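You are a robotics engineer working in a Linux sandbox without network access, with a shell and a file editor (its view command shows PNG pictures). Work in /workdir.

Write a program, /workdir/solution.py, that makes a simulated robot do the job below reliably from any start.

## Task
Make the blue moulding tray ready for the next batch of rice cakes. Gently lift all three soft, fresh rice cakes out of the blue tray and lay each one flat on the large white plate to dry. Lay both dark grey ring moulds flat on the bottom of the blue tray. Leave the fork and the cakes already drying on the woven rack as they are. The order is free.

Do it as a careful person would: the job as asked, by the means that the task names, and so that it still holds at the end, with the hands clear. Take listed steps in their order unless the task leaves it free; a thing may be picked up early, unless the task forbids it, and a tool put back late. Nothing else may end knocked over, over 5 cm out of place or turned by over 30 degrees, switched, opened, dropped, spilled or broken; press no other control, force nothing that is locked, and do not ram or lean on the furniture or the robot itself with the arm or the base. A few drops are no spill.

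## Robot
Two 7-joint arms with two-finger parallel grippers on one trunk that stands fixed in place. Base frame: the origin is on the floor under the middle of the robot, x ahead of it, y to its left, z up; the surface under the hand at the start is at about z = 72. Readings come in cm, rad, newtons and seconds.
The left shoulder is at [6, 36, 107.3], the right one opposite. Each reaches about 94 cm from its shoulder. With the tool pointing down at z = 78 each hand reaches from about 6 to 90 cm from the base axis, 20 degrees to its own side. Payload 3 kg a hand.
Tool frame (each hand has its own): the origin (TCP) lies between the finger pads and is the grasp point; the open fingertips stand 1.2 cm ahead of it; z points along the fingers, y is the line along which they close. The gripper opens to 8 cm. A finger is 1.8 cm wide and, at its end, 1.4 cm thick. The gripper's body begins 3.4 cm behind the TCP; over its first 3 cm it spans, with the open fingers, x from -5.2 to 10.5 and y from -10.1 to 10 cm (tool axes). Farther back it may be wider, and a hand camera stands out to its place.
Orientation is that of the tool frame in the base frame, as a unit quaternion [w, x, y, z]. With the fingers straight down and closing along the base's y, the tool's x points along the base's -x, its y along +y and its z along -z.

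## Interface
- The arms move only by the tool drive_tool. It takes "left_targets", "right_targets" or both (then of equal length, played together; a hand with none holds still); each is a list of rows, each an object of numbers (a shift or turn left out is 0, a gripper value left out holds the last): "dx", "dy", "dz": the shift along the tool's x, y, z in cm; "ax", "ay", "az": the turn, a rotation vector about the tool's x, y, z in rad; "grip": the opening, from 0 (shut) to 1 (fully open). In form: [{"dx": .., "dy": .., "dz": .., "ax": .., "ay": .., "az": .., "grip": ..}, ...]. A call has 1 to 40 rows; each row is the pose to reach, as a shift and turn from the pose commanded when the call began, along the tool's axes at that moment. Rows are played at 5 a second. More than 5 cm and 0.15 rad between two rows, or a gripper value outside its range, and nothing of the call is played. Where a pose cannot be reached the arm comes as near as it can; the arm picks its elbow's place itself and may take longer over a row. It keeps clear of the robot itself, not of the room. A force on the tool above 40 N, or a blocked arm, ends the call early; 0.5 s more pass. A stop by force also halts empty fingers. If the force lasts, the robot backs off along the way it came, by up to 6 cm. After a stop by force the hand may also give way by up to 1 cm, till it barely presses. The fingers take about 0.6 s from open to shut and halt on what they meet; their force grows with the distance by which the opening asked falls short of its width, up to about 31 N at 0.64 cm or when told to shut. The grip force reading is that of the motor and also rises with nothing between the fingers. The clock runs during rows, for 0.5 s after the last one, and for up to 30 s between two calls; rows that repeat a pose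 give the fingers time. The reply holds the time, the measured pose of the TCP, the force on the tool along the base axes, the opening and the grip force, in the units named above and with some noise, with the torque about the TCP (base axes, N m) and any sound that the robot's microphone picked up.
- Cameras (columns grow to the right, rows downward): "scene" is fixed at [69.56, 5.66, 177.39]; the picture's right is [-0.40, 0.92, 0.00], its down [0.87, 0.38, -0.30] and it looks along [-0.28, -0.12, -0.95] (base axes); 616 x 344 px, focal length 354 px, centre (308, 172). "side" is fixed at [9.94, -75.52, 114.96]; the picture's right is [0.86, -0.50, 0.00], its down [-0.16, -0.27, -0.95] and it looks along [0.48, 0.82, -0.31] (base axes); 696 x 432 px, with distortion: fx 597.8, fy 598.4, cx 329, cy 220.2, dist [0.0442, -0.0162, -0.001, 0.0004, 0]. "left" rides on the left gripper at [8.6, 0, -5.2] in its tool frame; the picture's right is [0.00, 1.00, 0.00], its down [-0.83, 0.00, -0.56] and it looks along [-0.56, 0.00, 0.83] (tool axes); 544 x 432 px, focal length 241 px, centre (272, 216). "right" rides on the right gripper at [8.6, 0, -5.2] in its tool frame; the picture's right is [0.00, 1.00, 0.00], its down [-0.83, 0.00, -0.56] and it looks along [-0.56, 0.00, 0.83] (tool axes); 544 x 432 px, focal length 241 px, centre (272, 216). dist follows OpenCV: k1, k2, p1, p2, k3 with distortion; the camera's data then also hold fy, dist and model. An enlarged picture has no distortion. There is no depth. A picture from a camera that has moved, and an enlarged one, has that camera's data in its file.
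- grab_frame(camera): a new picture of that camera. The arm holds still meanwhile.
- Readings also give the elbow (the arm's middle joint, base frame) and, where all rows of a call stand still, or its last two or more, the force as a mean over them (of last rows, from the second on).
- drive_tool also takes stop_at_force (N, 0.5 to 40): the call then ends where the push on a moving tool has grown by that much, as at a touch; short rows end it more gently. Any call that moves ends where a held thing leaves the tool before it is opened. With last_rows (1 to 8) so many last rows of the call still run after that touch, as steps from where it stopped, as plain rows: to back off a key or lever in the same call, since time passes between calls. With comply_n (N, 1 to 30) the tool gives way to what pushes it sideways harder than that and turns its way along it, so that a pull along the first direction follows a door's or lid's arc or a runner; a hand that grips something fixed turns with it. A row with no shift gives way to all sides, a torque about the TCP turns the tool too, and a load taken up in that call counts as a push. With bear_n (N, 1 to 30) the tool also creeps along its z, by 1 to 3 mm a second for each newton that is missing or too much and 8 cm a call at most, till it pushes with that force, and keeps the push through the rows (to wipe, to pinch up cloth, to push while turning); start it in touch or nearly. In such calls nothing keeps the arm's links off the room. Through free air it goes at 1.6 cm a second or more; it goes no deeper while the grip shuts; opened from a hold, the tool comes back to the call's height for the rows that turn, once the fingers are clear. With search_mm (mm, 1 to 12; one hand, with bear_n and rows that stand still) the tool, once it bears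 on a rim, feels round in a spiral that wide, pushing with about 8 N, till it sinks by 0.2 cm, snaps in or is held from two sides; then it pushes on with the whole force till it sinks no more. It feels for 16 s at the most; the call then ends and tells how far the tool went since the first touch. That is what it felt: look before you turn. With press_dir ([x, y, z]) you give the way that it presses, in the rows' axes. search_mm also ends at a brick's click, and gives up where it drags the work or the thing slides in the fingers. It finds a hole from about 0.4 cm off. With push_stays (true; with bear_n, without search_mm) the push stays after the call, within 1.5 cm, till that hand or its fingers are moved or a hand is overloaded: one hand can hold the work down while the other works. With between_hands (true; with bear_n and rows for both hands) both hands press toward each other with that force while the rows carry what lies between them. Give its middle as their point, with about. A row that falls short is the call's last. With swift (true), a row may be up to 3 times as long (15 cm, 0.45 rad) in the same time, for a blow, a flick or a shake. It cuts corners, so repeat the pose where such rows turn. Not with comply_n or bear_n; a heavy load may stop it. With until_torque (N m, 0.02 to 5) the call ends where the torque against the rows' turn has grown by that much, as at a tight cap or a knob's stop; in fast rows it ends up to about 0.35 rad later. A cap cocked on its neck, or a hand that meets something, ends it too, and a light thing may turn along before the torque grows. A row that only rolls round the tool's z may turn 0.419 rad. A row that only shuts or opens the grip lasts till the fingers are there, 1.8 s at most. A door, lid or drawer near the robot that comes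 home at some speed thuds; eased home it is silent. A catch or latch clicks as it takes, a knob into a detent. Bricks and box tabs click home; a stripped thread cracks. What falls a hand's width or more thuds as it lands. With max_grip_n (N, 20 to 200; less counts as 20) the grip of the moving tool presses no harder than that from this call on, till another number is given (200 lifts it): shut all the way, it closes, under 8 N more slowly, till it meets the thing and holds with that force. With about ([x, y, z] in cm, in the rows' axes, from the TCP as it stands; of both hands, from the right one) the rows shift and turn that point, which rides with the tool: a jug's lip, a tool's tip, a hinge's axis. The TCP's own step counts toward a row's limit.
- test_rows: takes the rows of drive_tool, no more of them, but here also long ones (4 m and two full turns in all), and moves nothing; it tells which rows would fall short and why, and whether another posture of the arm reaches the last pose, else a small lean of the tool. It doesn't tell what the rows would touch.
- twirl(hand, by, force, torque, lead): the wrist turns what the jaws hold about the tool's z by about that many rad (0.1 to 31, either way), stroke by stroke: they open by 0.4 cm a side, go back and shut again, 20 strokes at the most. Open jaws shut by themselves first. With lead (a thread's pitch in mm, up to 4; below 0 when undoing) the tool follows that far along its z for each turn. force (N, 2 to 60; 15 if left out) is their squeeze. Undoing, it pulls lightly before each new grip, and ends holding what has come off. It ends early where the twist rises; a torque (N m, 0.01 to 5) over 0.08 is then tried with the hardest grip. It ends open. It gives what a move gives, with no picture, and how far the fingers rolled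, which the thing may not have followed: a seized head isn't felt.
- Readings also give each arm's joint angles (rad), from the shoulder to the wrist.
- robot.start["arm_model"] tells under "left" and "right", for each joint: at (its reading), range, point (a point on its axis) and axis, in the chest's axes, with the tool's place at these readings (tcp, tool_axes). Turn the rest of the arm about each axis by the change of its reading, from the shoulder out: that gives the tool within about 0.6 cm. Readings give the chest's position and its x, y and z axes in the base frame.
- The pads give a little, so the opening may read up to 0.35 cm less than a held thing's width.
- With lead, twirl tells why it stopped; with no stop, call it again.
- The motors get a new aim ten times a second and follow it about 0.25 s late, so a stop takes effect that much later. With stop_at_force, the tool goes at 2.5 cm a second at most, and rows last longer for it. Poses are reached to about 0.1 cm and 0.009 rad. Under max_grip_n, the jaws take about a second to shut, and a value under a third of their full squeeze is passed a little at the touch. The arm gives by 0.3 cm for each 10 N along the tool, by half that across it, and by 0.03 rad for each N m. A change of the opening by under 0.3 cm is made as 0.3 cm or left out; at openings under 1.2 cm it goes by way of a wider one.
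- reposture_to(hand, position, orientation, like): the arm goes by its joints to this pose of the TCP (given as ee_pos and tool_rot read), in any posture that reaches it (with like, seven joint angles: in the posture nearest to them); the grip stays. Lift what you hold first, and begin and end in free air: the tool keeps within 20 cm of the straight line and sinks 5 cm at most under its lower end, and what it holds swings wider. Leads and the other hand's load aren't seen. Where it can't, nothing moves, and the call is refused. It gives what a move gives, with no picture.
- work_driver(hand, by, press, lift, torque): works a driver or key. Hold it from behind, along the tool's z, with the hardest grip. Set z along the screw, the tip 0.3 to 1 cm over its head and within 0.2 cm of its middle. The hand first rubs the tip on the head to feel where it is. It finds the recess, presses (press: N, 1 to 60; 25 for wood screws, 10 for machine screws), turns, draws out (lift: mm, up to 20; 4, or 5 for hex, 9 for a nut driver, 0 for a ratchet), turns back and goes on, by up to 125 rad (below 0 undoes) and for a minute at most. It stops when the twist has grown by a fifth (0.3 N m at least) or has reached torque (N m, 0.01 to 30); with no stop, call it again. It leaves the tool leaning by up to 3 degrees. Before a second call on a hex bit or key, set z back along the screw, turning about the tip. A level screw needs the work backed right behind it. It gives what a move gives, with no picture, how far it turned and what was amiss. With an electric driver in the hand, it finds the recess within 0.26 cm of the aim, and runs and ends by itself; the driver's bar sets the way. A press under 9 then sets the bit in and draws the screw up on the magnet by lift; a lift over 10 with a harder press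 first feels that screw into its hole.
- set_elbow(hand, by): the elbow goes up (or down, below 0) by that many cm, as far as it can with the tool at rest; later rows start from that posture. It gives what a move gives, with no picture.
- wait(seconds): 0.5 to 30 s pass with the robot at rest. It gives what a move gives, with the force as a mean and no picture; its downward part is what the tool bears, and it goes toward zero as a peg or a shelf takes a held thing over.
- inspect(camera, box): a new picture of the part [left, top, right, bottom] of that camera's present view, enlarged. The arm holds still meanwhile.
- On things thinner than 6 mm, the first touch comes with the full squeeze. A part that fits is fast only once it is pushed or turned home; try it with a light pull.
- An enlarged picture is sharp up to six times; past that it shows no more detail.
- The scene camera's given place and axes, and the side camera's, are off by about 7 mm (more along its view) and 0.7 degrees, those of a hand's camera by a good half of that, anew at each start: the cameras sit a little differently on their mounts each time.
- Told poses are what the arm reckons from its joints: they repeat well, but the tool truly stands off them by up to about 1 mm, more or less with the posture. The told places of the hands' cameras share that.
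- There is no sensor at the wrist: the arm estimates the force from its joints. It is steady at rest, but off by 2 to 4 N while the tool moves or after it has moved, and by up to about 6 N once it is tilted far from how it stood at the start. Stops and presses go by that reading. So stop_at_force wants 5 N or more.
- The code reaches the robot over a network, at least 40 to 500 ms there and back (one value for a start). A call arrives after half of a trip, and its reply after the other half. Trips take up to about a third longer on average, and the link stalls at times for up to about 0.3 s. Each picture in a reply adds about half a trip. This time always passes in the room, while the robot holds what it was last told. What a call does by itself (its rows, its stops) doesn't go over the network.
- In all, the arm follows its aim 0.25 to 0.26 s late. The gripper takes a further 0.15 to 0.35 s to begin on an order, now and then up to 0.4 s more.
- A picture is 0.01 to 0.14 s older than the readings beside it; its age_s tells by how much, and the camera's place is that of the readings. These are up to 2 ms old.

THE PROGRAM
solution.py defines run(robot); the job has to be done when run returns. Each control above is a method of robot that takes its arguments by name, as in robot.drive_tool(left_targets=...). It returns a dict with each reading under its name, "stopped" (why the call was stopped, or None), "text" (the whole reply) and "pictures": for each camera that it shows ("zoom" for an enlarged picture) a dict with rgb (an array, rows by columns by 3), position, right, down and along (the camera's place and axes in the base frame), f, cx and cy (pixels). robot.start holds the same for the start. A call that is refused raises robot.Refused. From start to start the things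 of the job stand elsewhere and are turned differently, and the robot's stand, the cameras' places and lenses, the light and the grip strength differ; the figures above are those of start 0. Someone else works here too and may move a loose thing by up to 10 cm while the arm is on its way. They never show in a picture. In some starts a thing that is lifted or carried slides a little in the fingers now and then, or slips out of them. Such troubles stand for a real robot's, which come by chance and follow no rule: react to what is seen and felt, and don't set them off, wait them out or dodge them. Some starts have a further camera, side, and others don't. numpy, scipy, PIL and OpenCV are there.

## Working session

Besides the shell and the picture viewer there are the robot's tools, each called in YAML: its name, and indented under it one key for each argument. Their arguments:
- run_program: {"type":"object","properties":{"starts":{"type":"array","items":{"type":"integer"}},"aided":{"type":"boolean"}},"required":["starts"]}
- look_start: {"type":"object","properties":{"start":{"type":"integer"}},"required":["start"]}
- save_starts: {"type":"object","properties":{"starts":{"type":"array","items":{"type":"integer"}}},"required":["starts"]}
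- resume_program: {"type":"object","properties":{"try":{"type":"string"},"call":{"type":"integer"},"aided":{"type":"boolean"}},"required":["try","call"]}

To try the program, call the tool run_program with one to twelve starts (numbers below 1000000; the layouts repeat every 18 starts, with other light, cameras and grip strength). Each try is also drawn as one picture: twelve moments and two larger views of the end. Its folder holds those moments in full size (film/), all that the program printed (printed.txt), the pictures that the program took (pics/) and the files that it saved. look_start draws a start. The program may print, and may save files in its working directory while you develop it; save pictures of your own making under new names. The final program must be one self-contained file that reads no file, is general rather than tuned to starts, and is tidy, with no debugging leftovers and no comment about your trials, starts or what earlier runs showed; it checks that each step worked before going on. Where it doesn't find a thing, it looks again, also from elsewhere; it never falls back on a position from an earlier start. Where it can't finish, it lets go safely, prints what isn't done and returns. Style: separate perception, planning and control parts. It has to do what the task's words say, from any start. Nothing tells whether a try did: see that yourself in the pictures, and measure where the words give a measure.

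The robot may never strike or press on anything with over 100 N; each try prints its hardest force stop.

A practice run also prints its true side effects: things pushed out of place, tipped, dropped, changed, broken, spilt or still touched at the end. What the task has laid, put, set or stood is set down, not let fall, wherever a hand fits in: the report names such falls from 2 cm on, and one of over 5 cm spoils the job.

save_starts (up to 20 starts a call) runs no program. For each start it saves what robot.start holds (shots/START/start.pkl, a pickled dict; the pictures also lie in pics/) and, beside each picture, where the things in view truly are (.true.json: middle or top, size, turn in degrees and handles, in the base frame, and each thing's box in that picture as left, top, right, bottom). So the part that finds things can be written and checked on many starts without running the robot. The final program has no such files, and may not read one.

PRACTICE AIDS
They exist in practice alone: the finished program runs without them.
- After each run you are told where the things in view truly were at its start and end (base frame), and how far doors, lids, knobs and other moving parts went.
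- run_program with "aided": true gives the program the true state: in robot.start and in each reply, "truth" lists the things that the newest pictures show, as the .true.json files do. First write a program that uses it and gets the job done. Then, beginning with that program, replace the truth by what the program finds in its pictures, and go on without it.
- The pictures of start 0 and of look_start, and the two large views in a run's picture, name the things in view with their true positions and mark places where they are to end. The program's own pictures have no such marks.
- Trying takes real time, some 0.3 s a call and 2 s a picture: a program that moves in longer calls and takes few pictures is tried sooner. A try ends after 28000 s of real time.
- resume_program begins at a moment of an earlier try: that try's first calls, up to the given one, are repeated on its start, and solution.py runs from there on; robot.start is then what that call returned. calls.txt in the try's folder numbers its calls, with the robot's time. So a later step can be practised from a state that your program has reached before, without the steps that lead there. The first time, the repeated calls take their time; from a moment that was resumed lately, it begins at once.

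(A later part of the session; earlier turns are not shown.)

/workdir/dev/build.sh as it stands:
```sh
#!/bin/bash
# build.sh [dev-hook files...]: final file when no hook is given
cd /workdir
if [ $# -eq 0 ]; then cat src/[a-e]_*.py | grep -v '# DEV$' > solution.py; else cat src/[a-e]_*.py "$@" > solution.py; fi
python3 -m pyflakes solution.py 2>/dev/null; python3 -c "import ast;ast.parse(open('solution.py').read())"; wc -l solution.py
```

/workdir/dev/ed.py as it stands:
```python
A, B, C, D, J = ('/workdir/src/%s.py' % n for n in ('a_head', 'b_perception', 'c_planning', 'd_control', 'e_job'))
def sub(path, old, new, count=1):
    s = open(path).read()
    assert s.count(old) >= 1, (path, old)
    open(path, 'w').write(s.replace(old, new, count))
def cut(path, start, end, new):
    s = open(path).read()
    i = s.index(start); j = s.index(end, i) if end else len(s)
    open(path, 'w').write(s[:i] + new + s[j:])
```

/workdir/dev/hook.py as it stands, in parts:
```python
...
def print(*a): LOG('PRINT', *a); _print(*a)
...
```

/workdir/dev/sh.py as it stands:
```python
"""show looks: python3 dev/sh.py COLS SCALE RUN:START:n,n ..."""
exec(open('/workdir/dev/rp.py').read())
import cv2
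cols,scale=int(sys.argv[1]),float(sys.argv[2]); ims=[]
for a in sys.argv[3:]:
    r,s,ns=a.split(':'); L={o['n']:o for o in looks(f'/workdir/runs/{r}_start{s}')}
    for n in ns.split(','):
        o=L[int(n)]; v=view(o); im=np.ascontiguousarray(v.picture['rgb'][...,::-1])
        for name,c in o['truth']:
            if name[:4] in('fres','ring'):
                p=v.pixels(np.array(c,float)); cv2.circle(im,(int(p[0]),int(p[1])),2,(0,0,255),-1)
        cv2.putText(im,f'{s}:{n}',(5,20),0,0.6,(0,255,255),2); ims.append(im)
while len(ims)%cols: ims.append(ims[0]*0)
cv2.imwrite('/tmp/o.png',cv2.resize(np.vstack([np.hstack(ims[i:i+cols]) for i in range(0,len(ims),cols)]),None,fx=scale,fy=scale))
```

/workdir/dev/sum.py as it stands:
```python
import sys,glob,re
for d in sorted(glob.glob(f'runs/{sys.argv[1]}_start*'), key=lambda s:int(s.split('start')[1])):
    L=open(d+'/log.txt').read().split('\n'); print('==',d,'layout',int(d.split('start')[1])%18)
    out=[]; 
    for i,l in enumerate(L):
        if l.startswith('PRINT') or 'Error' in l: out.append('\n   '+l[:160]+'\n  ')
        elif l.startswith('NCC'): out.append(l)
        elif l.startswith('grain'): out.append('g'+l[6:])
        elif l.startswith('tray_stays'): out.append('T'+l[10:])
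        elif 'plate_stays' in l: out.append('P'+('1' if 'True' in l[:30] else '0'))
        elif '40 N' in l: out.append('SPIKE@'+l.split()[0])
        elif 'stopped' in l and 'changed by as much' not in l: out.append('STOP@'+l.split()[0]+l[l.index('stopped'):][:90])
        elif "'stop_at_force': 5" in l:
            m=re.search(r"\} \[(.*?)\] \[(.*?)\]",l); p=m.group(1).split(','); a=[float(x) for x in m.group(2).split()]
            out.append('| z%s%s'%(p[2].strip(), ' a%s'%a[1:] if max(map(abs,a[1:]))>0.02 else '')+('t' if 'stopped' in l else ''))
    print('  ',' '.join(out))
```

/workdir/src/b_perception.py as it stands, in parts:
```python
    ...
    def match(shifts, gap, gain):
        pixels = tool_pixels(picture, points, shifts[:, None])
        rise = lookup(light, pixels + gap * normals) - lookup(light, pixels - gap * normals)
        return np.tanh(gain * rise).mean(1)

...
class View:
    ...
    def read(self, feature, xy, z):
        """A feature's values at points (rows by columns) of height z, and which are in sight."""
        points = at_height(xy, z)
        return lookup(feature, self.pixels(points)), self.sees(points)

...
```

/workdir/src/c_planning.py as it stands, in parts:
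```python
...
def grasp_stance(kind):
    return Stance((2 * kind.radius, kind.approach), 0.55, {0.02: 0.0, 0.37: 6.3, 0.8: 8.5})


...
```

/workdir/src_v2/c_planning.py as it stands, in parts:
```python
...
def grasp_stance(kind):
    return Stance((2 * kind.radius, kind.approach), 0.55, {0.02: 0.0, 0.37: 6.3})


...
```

resume_program:
  try: "runs/020_start62"
  call: 49
  aided: true

```text
start 62: the program ran to its end; ended at 233 s after 55 calls; force stops 0; side effects: fresh cake tipped; fresh cake was dropped, not set down; fresh rice cake was let fall 6 cm into its place; picture: runs/021_start62/film.png
truly, at the start (base frame, cm): fresh rice cake middle [34.1, -11.3, 73.1]; dinner plate middle [77.5, -8.2, 73.5], turned -16.0 degrees; fresh rice cake middle [33.4, -18.3, 73.2]; fresh rice cake middle [42.6, -15.6, 73.2]; ring mould middle [74.9, 15.2, 72.8], turned -102.0 degrees; blue tray top [39.2, -11.2, 72.4], turned -175.0 degrees; ring mould middle [64.8, 14.4, 72.6], turned 118.0 degrees; drying rice cake middle [62.0, 23.6, 72.7], turned 154.0 degrees; drying rice cake middle [62.1, 29.2, 72.7], turned -110.0 degrees; drying rice cake middle [67.4, 23.7, 72.8], turned -113.0 degrees; drying rice cake middle [67.3, 28.9, 72.8], turned -97.0 degrees; drying rice cake middle [55.7, 23.1, 72.7], turned 67.0 degrees; drying rice cake middle [55.6, 29.0, 72.7], turned -154.0 degrees; drying rice cake middle [62.0, 34.6, 72.7], turned -11.0 degrees; drying rice cake middle [67.3, 34.2, 72.8], turned 6.0 degrees; drying rice cake middle [72.7, 23.7, 72.8], turned 64.0 degrees
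truly, at the end (base frame, cm): fresh rice cake middle [34.0, -11.2, 73.1]; dinner plate middle [77.5, -8.2, 73.5], turned -16.0 degrees; fresh rice cake middle [33.4, -18.2, 73.2]; fresh rice cake middle [70.3, -7.3, 74.0]; ring mould middle [74.9, 15.2, 72.8], turned -102.0 degrees; blue tray top [39.1, -10.9, 72.4], turned -174.0 degrees; ring mould middle [64.8, 14.4, 72.6], turned 118.0 degrees; drying rice cake middle [57.3, 47.5, 72.7], turned -69.0 degrees; drying rice cake middle [62.4, 41.7, 72.7], turned -29.0 degrees; drying rice cake middle [62.9, 47.7, 72.7], turned -148.0 degrees; drying rice cake middle [56.4, 41.4, 72.7], turned 97.0 degrees; drying rice cake middle [68.1, 47.0, 72.8], turned -69.0 degrees; drying rice cake middle [67.8, 41.8, 72.7], turned -161.0 degrees; drying rice cake middle [61.7, 53.3, 72.8], turned 67.0 degrees; drying rice cake middle [55.4, 53.3, 72.7], turned 142.0 degrees; drying rice cake middle [50.9, 47.8, 72.7], turned -121.0 degrees
Looking again: the hand met something on its way down.
Looking again: the hand met something on its way down.
Looking again: the hand met something on its way down.
Looking again: there is no way to take the rice cake.
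Not done: a rice cake does not lie well in the plate; a rice cake does not lie well in the plate; a rice cake does not lie well in the plate; a ring mould does not lie well in the tray; a ring mould does not lie well in the tray.
```

```bash
cd /workdir && python3 - <<'E'
exec(open('/workdir/dev/ed.py').read())
sub(C,'{0.02: 0.0, 0.37: 6.3, 0.8: 8.5})','{0.02: 0.0, 0.37: 6.3})')
E
dev/build.sh dev/hook.py
```

```text
1302 solution.py
```

run_program:
  starts: [65,66,67,68,69,70,71,77]
  aided: true

```text
start 65: the program ran to its end; ended at 312 s after 148 calls; force stops 0; side effects: none; picture: runs/022_start65/film.png
truly, at the start (base frame, cm): fresh rice cake middle [34.8, -2.6, 73.0]; dinner plate middle [74.2, -3.0, 73.5], turned -80.0 degrees; fresh rice cake middle [40.4, -5.6, 73.0]; fresh rice cake middle [41.5, 4.7, 73.0]; ring mould middle [63.8, 18.2, 72.6], turned -50.0 degrees; blue tray top [36.2, 2.5, 72.3], turned -99.0 degrees; ring mould middle [74.5, 19.6, 72.8], turned 39.0 degrees; drying rice cake middle [62.0, 28.6, 72.7], turned 154.0 degrees; drying rice cake middle [67.4, 28.7, 72.8], turned -113.0 degrees; drying rice cake middle [62.1, 34.2, 72.7], turned -110.0 degrees; drying rice cake middle [55.7, 28.1, 72.7], turned 67.0 degrees; drying rice cake middle [67.3, 33.9, 72.8], turned -97.0 degrees; drying rice cake middle [55.6, 34.0, 72.7], turned -154.0 degrees; drying rice cake middle [72.7, 28.7, 72.8], turned 64.0 degrees; drying rice cake middle [62.0, 39.6, 72.7], turned -11.0 degrees; drying rice cake middle [72.5, 34.1, 72.7], turned 10.0 degrees
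truly, at the end (base frame, cm): fresh rice cake middle [77.1, -1.3, 73.6]; dinner plate middle [81.0, -2.8, 73.4], turned -71.0 degrees; fresh rice cake middle [81.0, -6.1, 73.5]; fresh rice cake middle [83.9, -0.9, 73.4]; ring mould middle [34.5, -6.9, 72.9], turned -136.0 degrees; blue tray top [36.2, 2.5, 72.3], turned -99.0 degrees; ring mould middle [41.5, 6.9, 72.9], turned 38.0 degrees; drying rice cake middle [62.4, 46.7, 72.7], turned -29.0 degrees; drying rice cake middle [56.4, 46.4, 72.7], turned 97.0 degrees; drying rice cake middle [62.0, 39.6, 72.7], turned -11.0 degrees; drying rice cake middle [55.3, 40.2, 72.7], turned -164.0 degrees; drying rice cake middle [57.3, 52.5, 72.7], turned -69.0 degrees; drying rice cake middle [67.8, 46.8, 72.7], turned -161.0 degrees; drying rice cake middle [62.9, 52.7, 72.7], turned -148.0 degrees; drying rice cake middle [67.3, 39.2, 72.8], turned 6.0 degrees; drying rice cake middle [50.0, 46.6, 72.8], turned 173.0 degrees
Done: the cakes lie on the plate and the rings in the tray.

start 66: the program ran to its end; ended at 287 s after 131 calls; force stops 0; side effects: none; picture: runs/022_start66/film.png
truly, at the start (base frame, cm): fresh rice cake middle [34.9, 2.8, 73.0]; dinner plate middle [79.0, -13.3, 73.5], turned 101.0 degrees; fresh rice cake middle [28.9, 4.9, 73.0]; fresh rice cake middle [29.4, -5.4, 73.0]; ring mould middle [55.6, 8.1, 72.6], turned 37.0 degrees; blue tray top [34.3, -2.4, 72.3], turned 90.0 degrees; ring mould middle [72.8, 13.0, 72.6], turned 165.0 degrees; drying rice cake middle [55.7, 23.1, 72.7], turned 67.0 degrees; drying rice cake middle [49.4, 24.3, 72.7], turned -82.0 degrees; drying rice cake middle [55.6, 29.0, 72.7], turned -154.0 degrees; drying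 rice cake middle [43.5, 25.5, 72.8], turned 43.0 degrees; drying rice cake middle [62.0, 23.6, 72.7], turned 154.0 degrees; drying rice cake middle [49.2, 30.1, 72.7], turned 144.0 degrees; drying rice cake middle [62.1, 29.2, 72.7], turned -110.0 degrees; drying rice cake middle [44.0, 31.1, 72.7], turned -156.0 degrees; drying rice cake middle [37.6, 24.7, 72.7], turned 112.0 degrees
truly, at the end (base frame, cm): fresh rice cake middle [81.8, -15.8, 73.4]; dinner plate middle [79.0, -13.3, 73.5], turned 101.0 degrees; fresh rice cake middle [75.7, -14.1, 73.6]; fresh rice cake middle [80.1, -9.8, 73.5]; ring mould middle [29.3, -7.3, 72.9], turned 27.0 degrees; blue tray top [34.3, -2.4, 72.3], turned 90.0 degrees; ring mould middle [29.2, 2.7, 72.9], turned 165.0 degrees; drying rice cake middle [57.3, 47.5, 72.7], turned -69.0 degrees; drying rice cake middle [62.4, 41.7, 72.7], turned -29.0 degrees; drying rice cake middle [62.9, 47.7, 72.7], turned -148.0 degrees; drying rice cake middle [56.4, 41.4, 72.7], turned 97.0 degrees; drying rice cake middle [68.1, 47.0, 72.8], turned -69.0 degrees; drying rice cake middle [67.8, 41.8, 72.7], turned -161.0 degrees; drying rice cake middle [61.7, 53.3, 72.8], turned 67.0 degrees; drying rice cake middle [55.4, 53.3, 72.7], turned 142.0 degrees; drying rice cake middle [50.9, 47.8, 72.7], turned -121.0 degrees
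Done: the cakes lie on the plate and the rings in the tray.

start 67: the program ran to its end; ended at 268 s after 131 calls; force stops 0; side effects: none; picture: runs/022_start67/film.png
truly, at the start (base frame, cm): fresh rice cake middle [32.1, -4.2, 73.3]; dinner plate middle [76.2, -8.3, 73.4], turned 105.0 degrees; fresh rice cake middle [30.1, -10.3, 73.3]; fresh rice cake middle [40.9, -9.2, 73.2]; ring mould middle [50.9, 16.9, 72.6], turned -179.0 degrees; blue tray top [37.7, -4.5, 72.5], turned -177.0 degrees; ring mould middle [67.2, 14.0, 72.6], turned 80.0 degrees; drying rice cake middle [54.2, 30.1, 72.7], turned 144.0 degrees; drying rice cake middle [60.6, 29.0, 72.7], turned -154.0 degrees; drying rice cake middle [54.4, 24.3, 72.7], turned -82.0 degrees; drying rice cake middle [60.7, 23.1, 72.7], turned 67.0 degrees; drying rice cake middle [60.3, 35.2, 72.7], turned -164.0 degrees; drying rice cake middle [54.0, 36.0, 72.7], turned -48.0 degrees; drying rice cake middle [49.0, 31.1, 72.7], turned -156.0 degrees; drying rice cake middle [48.5, 25.5, 72.8], turned 43.0 degrees; drying rice cake middle [67.1, 29.2, 72.7], turned -110.0 degrees
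truly, at the end (base frame, cm): fresh rice cake middle [79.3, -8.3, 73.5]; dinner plate middle [76.2, -8.3, 73.4], turned 105.0 degrees; fresh rice cake middle [73.2, -10.9, 73.4]; fresh rice cake middle [73.8, -4.7, 73.4]; ring mould middle [28.0, -5.0, 73.3], turned 138.0 degrees; blue tray top [38.2, -4.3, 72.5], turned -177.0 degrees; ring mould middle [43.1, -8.8, 73.1], turned 80.0 degrees; drying rice cake middle [62.3, 47.5, 72.7], turned -69.0 degrees; drying rice cake middle [61.4, 41.4, 72.7], turned 97.0 degrees; drying rice cake middle [55.8, 47.8, 72.7], turned -121.0 degrees; drying rice cake middle [55.0, 41.6, 72.8], turned 173.0 degrees; drying rice cake middle [60.4, 53.3, 72.7], turned 142.0 degrees; drying rice cake middle [67.4, 41.8, 72.7], turned -29.0 degrees; drying rice cake middle [67.9, 47.7, 72.7], turned -148.0 degrees; drying rice cake middle [60.3, 35.2, 72.7], turned -164.0 degrees; drying rice cake middle [54.1, 53.5, 72.8], turned -76.0 degrees
Done: the cakes lie on the plate and the rings in the tray.

start 68: the program ran to its end; ended at 291 s after 132 calls; force stops 0; side effects: none; picture: runs/022_start68/film.png
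truly, at the start (base frame, cm): fresh rice cake middle [33.3, -8.2, 73.0]; dinner plate middle [71.9, -12.9, 73.4], turned 164.0 degrees; fresh rice cake middle [39.4, -10.2, 73.0]; fresh rice cake middle [38.7, 0.1, 73.0]; ring mould middle [57.9, 10.5, 72.6], turned -162.0 degrees; blue tray top [33.8, -3.0, 72.3], turned -89.0 degrees; ring mould middle [68.0, 13.0, 72.6], turned -90.0 degrees; drying rice cake middle [62.0, 23.6, 72.7], turned 154.0 degrees; drying rice cake middle [67.4, 23.7, 72.8], turned -113.0 degrees; drying rice cake middle [55.7, 23.1, 72.7], turned 67.0 degrees; drying rice cake middle [62.1, 29.2, 72.7], turned -110.0 degrees; drying rice cake middle [72.7, 23.7, 72.8], turned 64.0 degrees; drying rice cake middle [67.3, 28.9, 72.8], turned -97.0 degrees; drying rice cake middle [55.6, 29.0, 72.7], turned -154.0 degrees; drying rice cake middle [49.4, 24.3, 72.7], turned -82.0 degrees; drying rice cake middle [72.5, 29.1, 72.7], turned 10.0 degrees
truly, at the end (base frame, cm): fresh rice cake middle [70.0, -9.7, 73.4]; dinner plate middle [71.9, -12.9, 73.4], turned 164.0 degrees; fresh rice cake middle [70.0, -15.9, 73.4]; fresh rice cake middle [75.7, -12.7, 73.5]; ring mould middle [39.0, -7.7, 72.9], turned -162.0 degrees; blue tray top [33.9, -2.9, 72.3], turned -89.0 degrees; ring mould middle [38.5, 2.3, 72.9], turned -90.0 degrees; drying rice cake middle [57.3, 47.5, 72.7], turned -69.0 degrees; drying rice cake middle [62.4, 41.7, 72.7], turned -29.0 degrees; drying rice cake middle [62.9, 47.7, 72.7], turned -148.0 degrees; drying rice cake middle [56.4, 41.4, 72.7], turned 97.0 degrees; drying rice cake middle [68.1, 47.0, 72.8], turned -69.0 degrees; drying rice cake middle [61.7, 53.3, 72.8], turned 67.0 degrees;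 drying rice cake middle [67.8, 41.8, 72.7], turned -161.0 degrees; drying rice cake middle [55.4, 53.3, 72.7], turned 142.0 degrees; drying rice cake middle [50.9, 47.8, 72.7], turned -121.0 degrees
Done: the cakes lie on the plate and the rings in the tray.

start 69: the program ran to its end; ended at 254 s after 136 calls; force stops 0; side effects: none; picture: runs/022_start69/film.png
truly, at the start (base frame, cm): fresh rice cake middle [38.3, -3.2, 73.0]; dinner plate middle [70.4, -4.8, 73.2], turned 89.0 degrees; fresh rice cake middle [44.4, -5.2, 73.0]; fresh rice cake middle [43.7, 5.1, 73.0]; ring mould middle [64.2, 16.4, 72.6], turned 153.0 degrees; blue tray top [38.9, 2.0, 72.3], turned -89.0 degrees; ring mould middle [73.0, 18.0, 72.6], turned -90.0 degrees; drying rice cake middle [48.5, 30.5, 72.8], turned 43.0 degrees; drying rice cake middle [54.4, 29.3, 72.7], turned -82.0 degrees; drying rice cake middle [42.6, 29.7, 72.7], turned 112.0 degrees; drying rice cake middle [60.7, 28.1, 72.7], turned 67.0 degrees; drying rice cake middle [36.9, 28.7, 72.7], turned 157.0 degrees; drying rice cake middle [54.2, 35.0, 72.7], turned 144.0 degrees; drying rice cake middle [49.0, 36.1, 72.7], turned -156.0 degrees; drying rice cake middle [43.6, 35.9, 72.7], turned -108.0 degrees; blue moulding tray middle [38.9, 2.0, 74.6], turned -89.0 degrees
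truly, at the end (base frame, cm): fresh rice cake middle [68.2, -0.7, 73.3]; dinner plate middle [70.4, -4.8, 73.2], turned 89.0 degrees; fresh rice cake middle [68.6, -7.4, 73.3]; fresh rice cake middle [74.3, -4.2, 73.3]; ring mould middle [38.9, -7.2, 72.9], turned 77.0 degrees; blue tray top [38.9, 2.1, 72.3], turned -89.0 degrees; ring mould middle [44.0, 7.1, 72.9], turned -96.0 degrees; drying rice cake middle [61.4, 46.4, 72.7], turned 97.0 degrees; drying rice cake middle [55.0, 46.6, 72.8], turned 173.0 degrees; drying rice cake middle [60.3, 40.2, 72.7], turned -164.0 degrees; drying rice cake middle [54.1, 40.9, 72.7], turned -48.0 degrees; drying rice cake middle [67.4, 46.7, 72.7], turned -29.0 degrees; drying rice cake middle [62.3, 52.5, 72.7], turned -69.0 degrees; drying rice cake middle [55.9, 52.8, 72.7], turned -121.0 degrees; drying rice cake middle [67.0, 39.6, 72.7], turned -11.0 degrees; drying rice cake middle [49.0, 46.9, 72.7], turned -128.0 degrees
Done: the cakes lie on the plate and the rings in the tray.

start 70: the program ran to its end; ended at 278 s after 132 calls; force stops 0; side effects: none; picture: runs/022_start70/film.png
truly, at the start (base frame, cm): fresh rice cake middle [33.3, -13.2, 73.0]; dinner plate middle [72.9, -12.1, 73.4], turned 94.0 degrees; fresh rice cake middle [39.4, -15.2, 73.0]; fresh rice cake middle [38.7, -4.9, 73.0]; ring mould middle [53.4, -4.4, 72.6], turned 0.0 degrees; blue tray top [33.8, -7.9, 72.3], turned -89.0 degrees; ring mould middle [69.4, 9.8, 72.6], turned -97.0 degrees; drying rice cake middle [55.7, 18.1, 72.7], turned 67.0 degrees; drying rice cake middle [49.4, 19.3, 72.7], turned -82.0 degrees; drying rice cake middle [62.0, 18.6, 72.7], turned 154.0 degrees; drying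 rice cake middle [55.6, 24.0, 72.7], turned -154.0 degrees; drying rice cake middle [43.5, 20.5, 72.8], turned 43.0 degrees; drying rice cake middle [49.2, 25.1, 72.7], turned 144.0 degrees; drying rice cake middle [67.4, 18.7, 72.8], turned -113.0 degrees; drying rice cake middle [62.1, 24.2, 72.7], turned -110.0 degrees; drying rice cake middle [44.0, 26.1, 72.7], turned -156.0 degrees
truly, at the end (base frame, cm): fresh rice cake middle [71.1, -8.7, 73.4]; dinner plate middle [72.9, -12.1, 73.4], turned 94.0 degrees; fresh rice cake middle [71.0, -15.2, 73.4]; fresh rice cake middle [76.7, -11.8, 73.6]; ring mould middle [38.7, -2.5, 72.9], turned 0.0 degrees; blue tray top [33.9, -7.8, 72.3], turned -89.0 degrees; ring mould middle [39.0, -12.6, 72.9], turned -131.0 degrees; drying rice cake middle [61.7, 48.3, 72.8], turned 67.0 degrees; drying rice cake middle [57.3, 42.5, 72.7], turned -69.0 degrees; drying rice cake middle [62.9, 42.7, 72.7], turned -148.0 degrees; drying rice cake middle [55.4, 48.3, 72.7], turned 142.0 degrees; drying rice cake middle [67.1, 48.1, 72.7], turned 179.0 degrees; drying rice cake middle [68.1, 42.0, 72.8], turned -69.0 degrees; drying rice cake middle [62.4, 36.8, 72.7], turned -29.0 degrees; drying rice cake middle [50.8, 42.8, 72.7], turned -121.0 degrees; drying rice cake middle [55.8, 53.7, 72.8], turned 58.0 degrees
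Done: the cakes lie on the plate and the rings in the tray.

start 71: the program ran to its end; ended at 257 s after 132 calls; force stops 0; side effects: none; picture: runs/022_start71/film.png
truly, at the start (base frame, cm): fresh rice cake middle [33.3, -8.2, 73.0]; dinner plate middle [75.6, -10.2, 73.5], turned -128.0 degrees; fresh rice cake middle [39.4, -10.2, 73.0]; fresh rice cake middle [38.7, 0.1, 73.0]; ring mould middle [52.5, 12.9, 72.6], turned 179.0 degrees; blue tray top [33.8, -3.0, 72.3], turned -89.0 degrees; ring mould middle [68.1, 15.5, 72.6], turned -8.0 degrees; drying rice cake middle [49.4, 24.3, 72.7], turned -82.0 degrees; drying rice cake middle [55.7, 23.1, 72.7], turned 67.0 degrees; drying rice cake middle [49.2, 30.1, 72.7], turned 144.0 degrees; drying rice cake middle [43.5, 25.5, 72.8], turned 43.0 degrees; drying rice cake middle [55.6, 29.0, 72.7], turned -154.0 degrees; drying rice cake middle [44.0, 31.1, 72.7], turned -156.0 degrees; drying rice cake middle [62.0, 23.6, 72.7], turned 154.0 degrees; drying rice cake middle [37.6, 24.7, 72.7], turned 112.0 degrees; drying rice cake middle [49.1, 35.9, 72.7], turned -48.0 degrees
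truly, at the end (base frame, cm): fresh rice cake middle [73.6, -6.9, 73.5]; dinner plate middle [75.6, -10.2, 73.5], turned -128.0 degrees; fresh rice cake middle [73.7, -13.3, 73.5]; fresh rice cake middle [79.4, -10.1, 73.7]; ring mould middle [38.8, -8.1, 72.9], turned -180.0 degrees; blue tray top [33.8, -3.0, 72.3], turned -89.0 degrees; ring mould middle [38.6, 2.2, 72.9], turned -34.0 degrees; drying rice cake middle [62.4, 41.7, 72.7], turned -29.0 degrees; drying rice cake middle [67.8, 41.8, 72.7], turned -161.0 degrees; drying rice cake middle [62.0, 34.6, 72.7], turned -11.0 degrees; drying rice cake middle [55.3, 35.2, 72.7], turned -164.0 degrees; drying rice cake middle [67.3, 34.2, 72.8], turned 6.0 degrees; drying rice cake middle [73.1, 41.4, 72.8], turned 94.0 degrees; drying rice cake middle [49.1, 35.9, 72.7], turned -48.0 degrees; drying rice cake middle [62.1, 29.2, 72.7], turned -110.0 degrees; drying rice cake middle [55.6, 29.0, 72.7], turned -154.0 degrees
Done: the cakes lie on the plate and the rings in the tray.

start 77: the program ran to its end; ended at 286 s after 137 calls; force stops 0; side effects: none; picture: runs/022_start77/film.png
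truly, at the start (base frame, cm): fresh rice cake middle [40.1, -3.6, 73.1]; dinner plate middle [90.6, -12.2, 73.4], turned 121.0 degrees; fresh rice cake middle [33.9, -1.6, 73.0]; fresh rice cake middle [34.9, -12.1, 73.1]; ring mould middle [57.9, 12.0, 72.6], turned 75.0 degrees; blue tray top [39.7, -9.0, 72.4], turned 91.0 degrees; ring mould middle [75.4, 13.9, 72.6], turned -58.0 degrees; drying rice cake middle [60.7, 23.1, 72.7], turned 67.0 degrees; drying rice cake middle [54.4, 24.3, 72.7], turned -82.0 degrees; drying rice cake middle [48.5, 25.5, 72.8], turned 43.0 degrees; drying rice cake middle [67.0, 23.6, 72.7], turned 154.0 degrees; drying rice cake middle [60.6, 29.0, 72.7], turned -154.0 degrees; drying rice cake middle [54.2, 30.0, 72.7], turned 144.0 degrees; drying rice cake middle [42.6, 24.7, 72.7], turned 112.0 degrees; drying rice cake middle [67.1, 29.2, 72.7], turned -110.0 degrees; drying rice cake middle [49.0, 31.1, 72.7], turned -156.0 degrees
truly, at the end (base frame, cm): fresh rice cake middle [91.6, -16.0, 73.4]; dinner plate middle [90.6, -12.2, 73.4], turned 121.0 degrees; fresh rice cake middle [86.4, -12.5, 73.5]; fresh rice cake middle [90.8, -8.8, 73.4]; ring mould middle [34.9, -13.6, 73.1], turned 76.0 degrees; blue tray top [40.0, -8.4, 72.4], turned 90.0 degrees; ring mould middle [34.9, -3.4, 73.0], turned -58.0 degrees; drying rice cake middle [62.3, 47.5, 72.7], turned -69.0 degrees; drying rice cake middle [61.4, 41.4, 72.7], turned 97.0 degrees; drying rice cake middle [55.9, 47.8, 72.7], turned -121.0 degrees; drying rice cake middle [55.0, 41.6, 72.8], turned 173.0 degrees; drying rice cake middle [60.4, 53.3, 72.7], turned 142.0 degrees; drying rice cake middle [67.4, 41.7, 72.7], turned -29.0 degrees; drying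 rice cake middle [67.9, 47.7, 72.7], turned -148.0 degrees; drying rice cake middle [60.3, 35.2, 72.7], turned -164.0 degrees; drying rice cake middle [54.1, 53.5, 72.8], turned -76.0 degrees
Done: the cakes lie on the plate and the rings in the tray.
```

```bash
cd /workdir && python3 dev/sum.py 022; python3 dev/tr.py 022 65 0 60 | grep -E "di\[|plate_stays" | cut -c1-200; for s in 67 77; do python3 dev/tr.py 022 $s | grep -E "bl\[" | sed -E 's/(fr|ri|di|fo)\[[^]]*\] ?//g'; done
```

```text
== runs/022_start65 layout 11
   | z73.54t g1.7 NCC 0.98 [-1  0] g1.37 P1 | z75.51t | z75.46t g1.88 P0 g1.93 g1.39 P1 | z74.85 a[-0.41, 0.0] | z73.54t g1.63 NCC 0.97 [-1  0] g1.1 P1 | z74.5 | z73.63 a[-0.1, 0.0]t g1.96 NCC 0.93 [-2  0] g1.4 P1 | z74.68 a[0.3, -0.0] | z73.21t T 0.0 0.0 | z73.72t | z73.47t T 0.0 0.0 | z73.88t 
   PRINT Done: the cakes lie on the plate and the rings in the tray.
  
== runs/022_start66 layout 12
   | z73.56t g1.48 NCC 0.95 [-2  0] g1.06 P1 | z74.56 | z73.58t g1.37 NCC 0.97 [-1  0] g1.55 P1 | z74.46 | z73.64 a[-0.1, -0.0]t g1.32 NCC 0.9 [-2  0] g1.56 P1 | z74.61 a[-0.1, 0.0] | z73.25t T 0.0 0.0 | z73.71t | z73.26t T 0.0 0.0 | z73.69t 
   PRINT Done: the cakes lie on the plate and the rings in the tray.
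  
== runs/022_start67 layout 13
   | z73.86t g1.63 NCC 0.96 [-1  0] g2.08 P1 | z74.57 | z73.77t g1.29 NCC 0.95 [-1  0] g1.37 P1 | z74.53 | z73.95 a[-0.09, 0.01]t g1.47 NCC 0.92 [-2  0] g1.94 P1 | z74.63 a[-0.1, 0.0] | z73.24t T 0.0 0.0 | z73.83t | z73.27t T 0.0 0.0 | z74.07t 
   PRINT Done: the cakes lie on the plate and the rings in the tray.
  
== runs/022_start68 layout 14
   | z73.54t g2.06 NCC 0.95 [-2  0] g1.92 P1 | z74.51 | z73.54t g1.57 NCC 0.93 [-1  0] g1.47 P1 | z74.54 | z73.62 a[-0.09, 0.0]t g1.96 NCC 0.93 [-2  0] g1.81 P1 | z74.59 a[-0.1, 0.0] | z73.22t T 0.0 0.0 | z73.75t | z73.22t T 0.0 0.0 | z73.74t 
   PRINT Done: the cakes lie on the plate and the rings in the tray.
  
== runs/022_start69 layout 15
   | z73.54t g1.29 NCC 0.91 [-2  0] g1.21 P0 g1.23 g1.18 | z74.5 | z73.56t g0.92 NCC 0.97 [-1  0] g0.88 P1 | z74.53 | z73.63 a[-0.11, -0.0]t g1.28 NCC 0.92 [-2  0] g1.03 P1 | z74.58 a[-0.1, 0.01] | z73.22t T 0.0 0.0 | z74.18t | z73.21t T 0.0 0.0 | z73.76t 
   PRINT Done: the cakes lie on the plate and the rings in the tray.
  
== runs/022_start70 layout 16
   | z73.57t g1.73 NCC 0.96 [-1  0] g1.64 P1 | z74.49 | z73.57t g1.13 NCC 0.96 [-1  0] g1.06 P1 | z74.59 | z73.66 a[-0.1, -0.0]t g1.62 NCC 0.96 [-2  0] g1.58 P1 | z74.59 a[-0.1, 0.0] | z73.27t T 0.0 0.0 | z73.73t | z73.17t T 0.0 0.0 | z73.62t 
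   PRINT Done: the cakes lie on the plate and the rings in the tray.
  
== runs/022_start71 layout 17
   | z73.53t g1.74 NCC 0.93 [-2  0] g1.6 P1 | z74.51 | z73.55t g1.27 NCC 0.96 [-1  0] g1.11 P1 | z74.41 | z73.64 a[-0.1, 0.0]t g1.81 NCC 0.94 [-2  0] g1.36 P1 | z74.6 a[-0.1, 0.0] | z73.24t T 0.0 0.0 | z74.25t | z73.24t T 0.0 0.0 | z73.75t 
   PRINT Done: the cakes lie on the plate and the rings in the tray.
  
== runs/022_start77 layout 5
   | z73.74t g1.44 NCC 0.9 [-1  0] g1.22 P1 | z76.13 a[-0.7, 0.0] | z73.63t g1.5 NCC 0.97 [-1  0] g1.17 P1 | z75.24 a[-0.69, -0.01] | z73.72 a[-0.1, 0.0]t g1.51 NCC 0.9 [-2  0] g1.58 P1 | z74.7 a[-0.3, 0.0] | z73.25t T 0.0 0.0 | z73.89t | z73.23t T 0.0 0.0 | z73.86t 
   PRINT Done: the cakes lie on the plate and the rings in the tray.
  
3 LOOK fr[34.8, -2.6, 73.0] di[74.2, -3.0, 73.5] fr[40.4, -5.6, 73.0] fr[41.5, 4.7, 73.0] ri[63.8, 18.2, 72.6] bl[36.2, 2.5, 72.3] ri[74.5, 19.6, 72.8]
19    plate_stays (np.True_
26 LOOK di[81.0, -2.8, 73.4] fr[77.9, -3.8, 79.9]
26    plate_stays (False, P
31    plate_stays (np.True_
58    plate_stays (np.True_
3 LOOK bl[37.7, -4.5, 72.5] 
41 LOOK bl[38.1, -4.2, 72.5]
3 LOOK bl[39.7, -9.0, 72.4] 
16 LOOK bl[39.7, -8.6, 72.4]
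```

View /workdir/runs/022_start77/film.png

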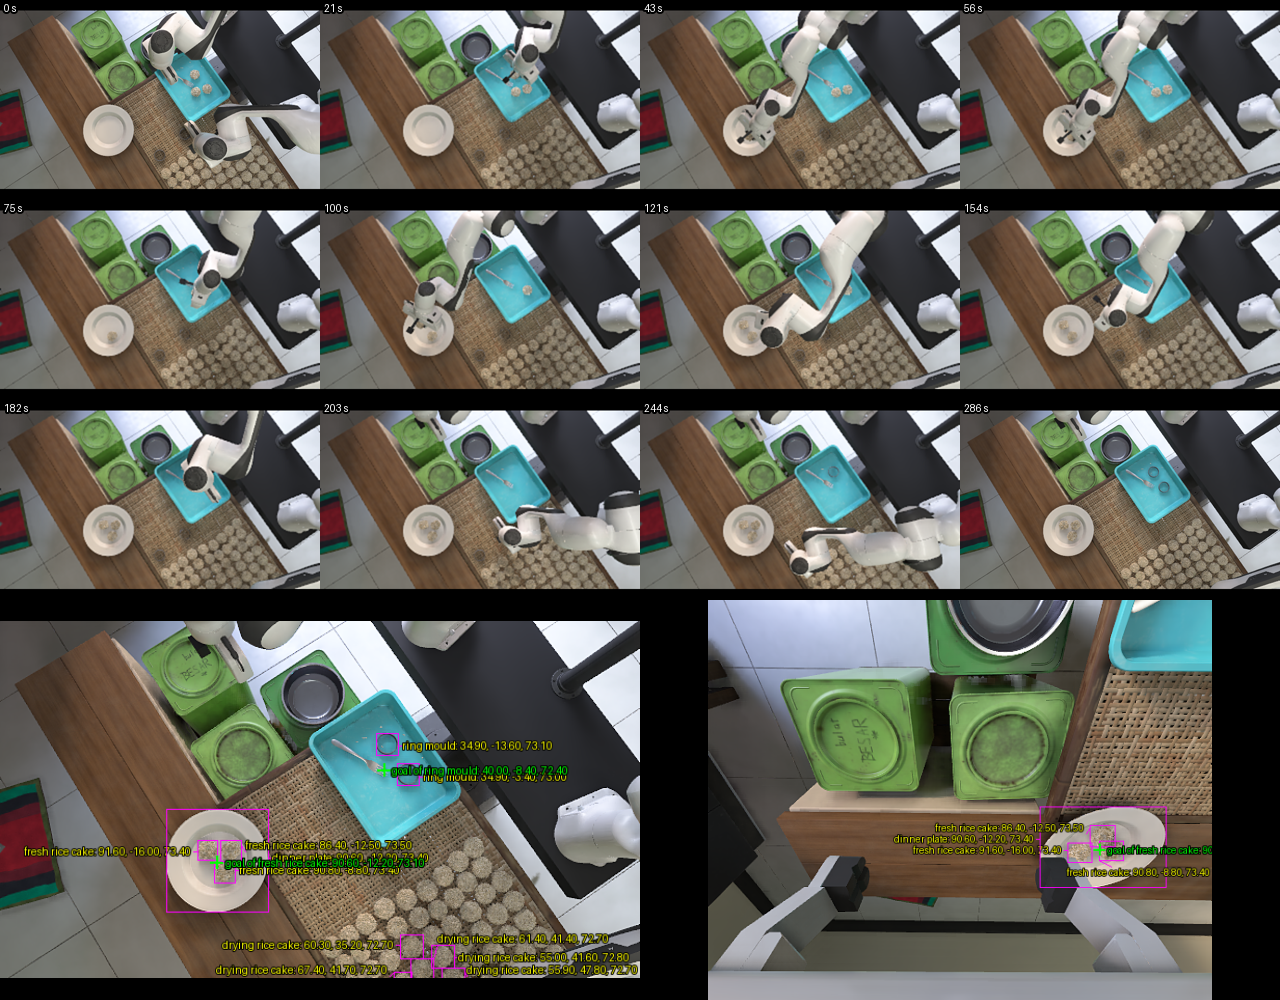

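```bash
cd /workdir && awk '/^17 LOOK/,/^36 /' runs/022_start65/log.txt | sed -E "s/ J \[[^]]*\]//; s/\('(ring |blue |fork)'[^)]*\),? ?//g" | cut -c1-220; python3 dev/sh.py 3 0.85 022:65:19,26,31
```

```text
17 LOOK right [('fresh', [34.8, -2.6, 73.0]), ('dinne', [74.2, -3.0, 73.5]), ('fresh', [40.4, -5.6, 73.0]), ('fresh', [41.5, 4.8, 74.7]), ]
grain 1.7
NCC 0.98 [-1  0]
   plan_set_down Pose(position=array([75.94,  0.44, 74.5 ]), angles=array([ 1.05, -0.  ,  0.  ])) cpu 0.7
18 t 34.8 r 26  [75.86, 0.41, 80.85] [1.05 0.01 0.  ] F [0.3, -0.4, -0.7] w 4.01 0.1  
19 LOOK right [('fresh', [34.8, -2.6, 73.0]), ('dinne', [74.2, -3.0, 73.5]), ('fresh', [40.4, -5.6, 73.0]), ('fresh', [76.0, 0.8, 80.0]), ]
grain 1.37
   plate_stays (np.True_, Plate(xy=array([74.09, -2.77])), Plate(xy=array([74.53, -2.87]))) cpu 0.0
   observe plate [] 462
   plan_set_down Pose(position=array([75.94,  0.44, 74.5 ]), angles=array([ 1.05, -0.  ,  0.  ])) cpu 0.6
20 t 37.1 r 4  [75.97, 0.44, 80.84] [ 1.05 -0.   -0.  ] F [1.4, -1.8, -0.3] w 4.01 0.7  
21 t 40.7 r 15 {'stop_at_force': 10} [75.96, 0.43, 75.42] [ 1.06 -0.01  0.  ] F [-2.4, -1.5, 4.0] w 4.03 0.6  
22 t 42.1 r 10 {'stop_at_force': 5} [75.96, 0.42, 75.51] [1.05 0.   0.01] F [0.1, 0.4, 2.2] w 4.0 0.0 stopped in row 4 (right hand): the force on the tool changed by as much as was asked; the commanded pose now l 
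23 t 43.9 r 10 {'stop_at_force': 5} [75.91, 0.42, 75.46] [ 1.05 -0.    0.  ] F [0.5, 0.8, 2.4] w 4.01 0.1 stopped in row 6 (right hand): the force on the tool changed by as much as was asked; the commanded pose now l 
24 t 46.4 r 9  [75.99, 0.42, 77.85] [ 1.05 -0.   -0.  ] F [0.0, -0.5, 0.1] w 4.01 0.1  
   plan_set_down Pose(position=array([77.66, -3.72, 74.5 ]), angles=array([-0.3, -0. ,  0. ])) cpu 0.7
25 t 51.4 r 19  [77.65, -3.76, 80.83] [-0.3 -0.   0. ] F [0.1, -0.3, 0.1] w 4.01 0.0  
26 LOOK right [('fresh', [34.8, -2.6, 73.0]), ('dinne', [81.0, -2.8, 73.4]), ('fresh', [40.4, -5.6, 73.0]), ('fresh', [77.9, -3.8, 79.9]), ('stain', [64.8, -29.8, 65.7])]
grain 1.88
   plate_stays (False, Plate(xy=array([74.09, -2.77])), None) cpu 0.0
27 t 54.2 r 10  [77.65, -3.74, 92.85] [-0.3 -0.   0. ] F [-0.4, 0.0, 0.5] w 4.01 0.3  
28 LOOK right [('fresh', [34.8, -2.6, 73.0]), ('dinne', [81.0, -2.8, 73.4]), ('fresh', [40.4, -5.6, 73.0]), ('fresh', [77.9, -3.8, 92.0]), ]
grain 1.93
   observe plate [] 462
   plan_set_down Pose(position=array([84.09, -3.64, 74.76]), angles=array([ 3. , -0.4,  0. ])) cpu 0.5
29 t 63.6 r 40  [55.57, -14.53, 92.84] [ 1.91 -0.27 -0.  ] F [0.6, 0.3, 0.4] w 4.01 0.1  
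30 t 70.7 r 32  [84.12, -3.78, 80.69] [ 3.   -0.4   0.01] F [-0.5, -0.4, 0.0] w 4.01 0.2  
31 LOOK right [('fresh', [34.8, -2.6, 73.0]), ('dinne', [81.0, -2.8, 73.4]), ('fresh', [40.4, -5.6, 73.0]), ('fresh', [84.1, -3.7, 79.8]), ]
grain 1.39
   plate_stays (np.True_, Plate(xy=array([81.02, -2.76])), Plate(xy=array([80.74, -2.92]))) cpu 0.0
   observe plate [] 462
   plan_set_down Pose(position=array([83.74, -1.06, 74.76]), angles=array([ 3.45, -0.4 ,  0.  ])) cpu 0.6
32 t 73.7 r 8  [83.71, -1.05, 80.9] [-2.83 -0.4  -0.  ] F [-0.3, -0.8, -0.2] w 4.01 0.5  
33 t 77.2 r 14 {'stop_at_force': 10} [83.71, -1.01, 75.45] [-2.83 -0.4  -0.  ] F [-0.8, -1.3, -0.2] w 4.01 0.4  
34 t 79.4 r 8 {'stop_at_force': 5} [83.76, -1.06, 74.85] [-2.83 -0.41  0.  ] F [1.0, -0.6, 0.5] w 4.01 0.1  
35 t 80.6 r 1  [83.73, -1.08, 74.82] [-2.83 -0.41  0.  ] F [0.5, -1.1, -0.2] w 5.3 0.1  
36 t 83.0 r 9  [83.76, -1.04, 77.33] [-2.83 -0.41  0.  ] F [-0.4, -1.2, 0.6] w 5.3 0.0  
```

View /tmp/o.png

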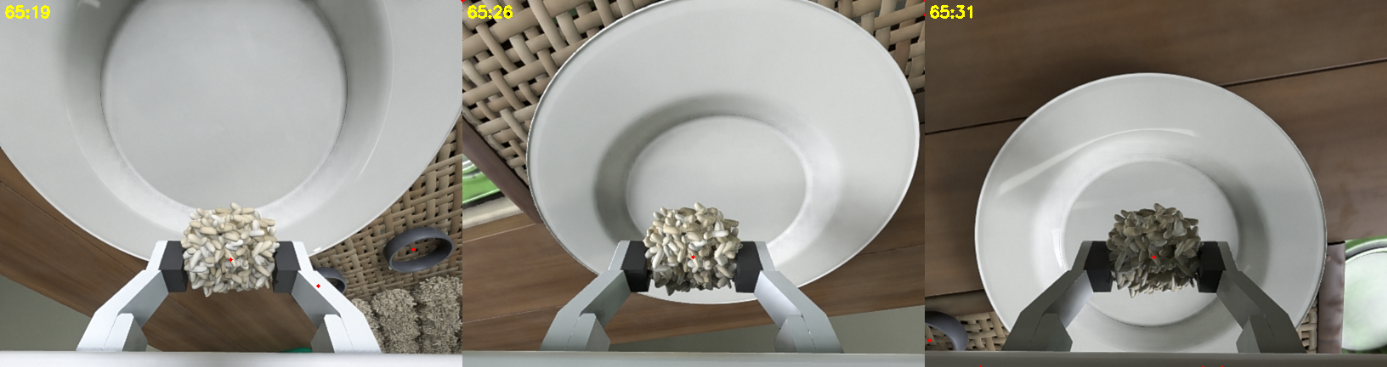

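```bash
cd /workdir && python3 - <<'E'
import glob,re,ast,numpy as np
n=0
for f in sorted(glob.glob('runs/00[5689]_start*/log.txt')+glob.glob('runs/01[01269]_start*/log.txt')+glob.glob('runs/02[02]_start*/log.txt')):
    n+=1; known={}; pos=None; lows=[]; fault=False; t=0; hist=[]
    for l in open(f):
        if 'FAULT' in l: break
        m=re.search(r'^(\d+) t ([\d.]+) [lr] \d+ (?:\{.*?\})? ?(\[.*?\])',l)
        if m:
            pos=np.array(ast.literal_eval(m.group(3))); t=float(m.group(2))
            if pos[2]<77: lows.append(pos)
        m=re.match(r'(\d+) LOOK \w+ (.*)',l)
        if m:
            for nm,c in ast.literal_eval(m.group(2)):
                if nm not in('fresh','ring ','dinne','blue ','fork') or c[2]>76: continue
                c=np.array(c); K=known.setdefault(nm,[]); cnt={'fresh':3,'ring ':2}.get(nm,1)
                d=[np.hypot(*(c-k)[:2]) for k in K]
                if not d or min(d)>2:
                    if len(K)>=cnt and not (cnt>1 and any(np.hypot(*(c-p)[:2])<2.5 for p in lows)): print(f[5:16],'look',m.group(1),'t',t,nm,K[int(np.argmin(d))],'->',c,'tcp',pos)
                    K.append(c)
print(n)
E
```

```text
006_start0/ look 18 t 33.5 dinne [65.2 -6.1 73.2] -> [67.2 -0.4 73.2] tcp [67.01 -2.88 80.28]
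008_start20 look 67 t 139.1 fresh [28.6 -4.7 73. ] -> [32.1 -2.2 73.1] tcp [80.74 -8.69 80.26]
010_start37 look 31 t 66.2 dinne [ 75.1 -11.8  73.5] -> [ 70.2 -14.8  73.4] tcp [ 41.15  -4.97 104.17]
012_start52 look 20 t 44.4 dinne [ 72.9 -12.1  73.4] -> [74.1 -6.5 73.5] tcp [ 76.77 -11.9   80.67]
022_start65 look 26 t 51.4 dinne [74.2 -3.  73.5] -> [81.  -2.8 73.4] tcp [77.65 -3.76 80.83]
51
```

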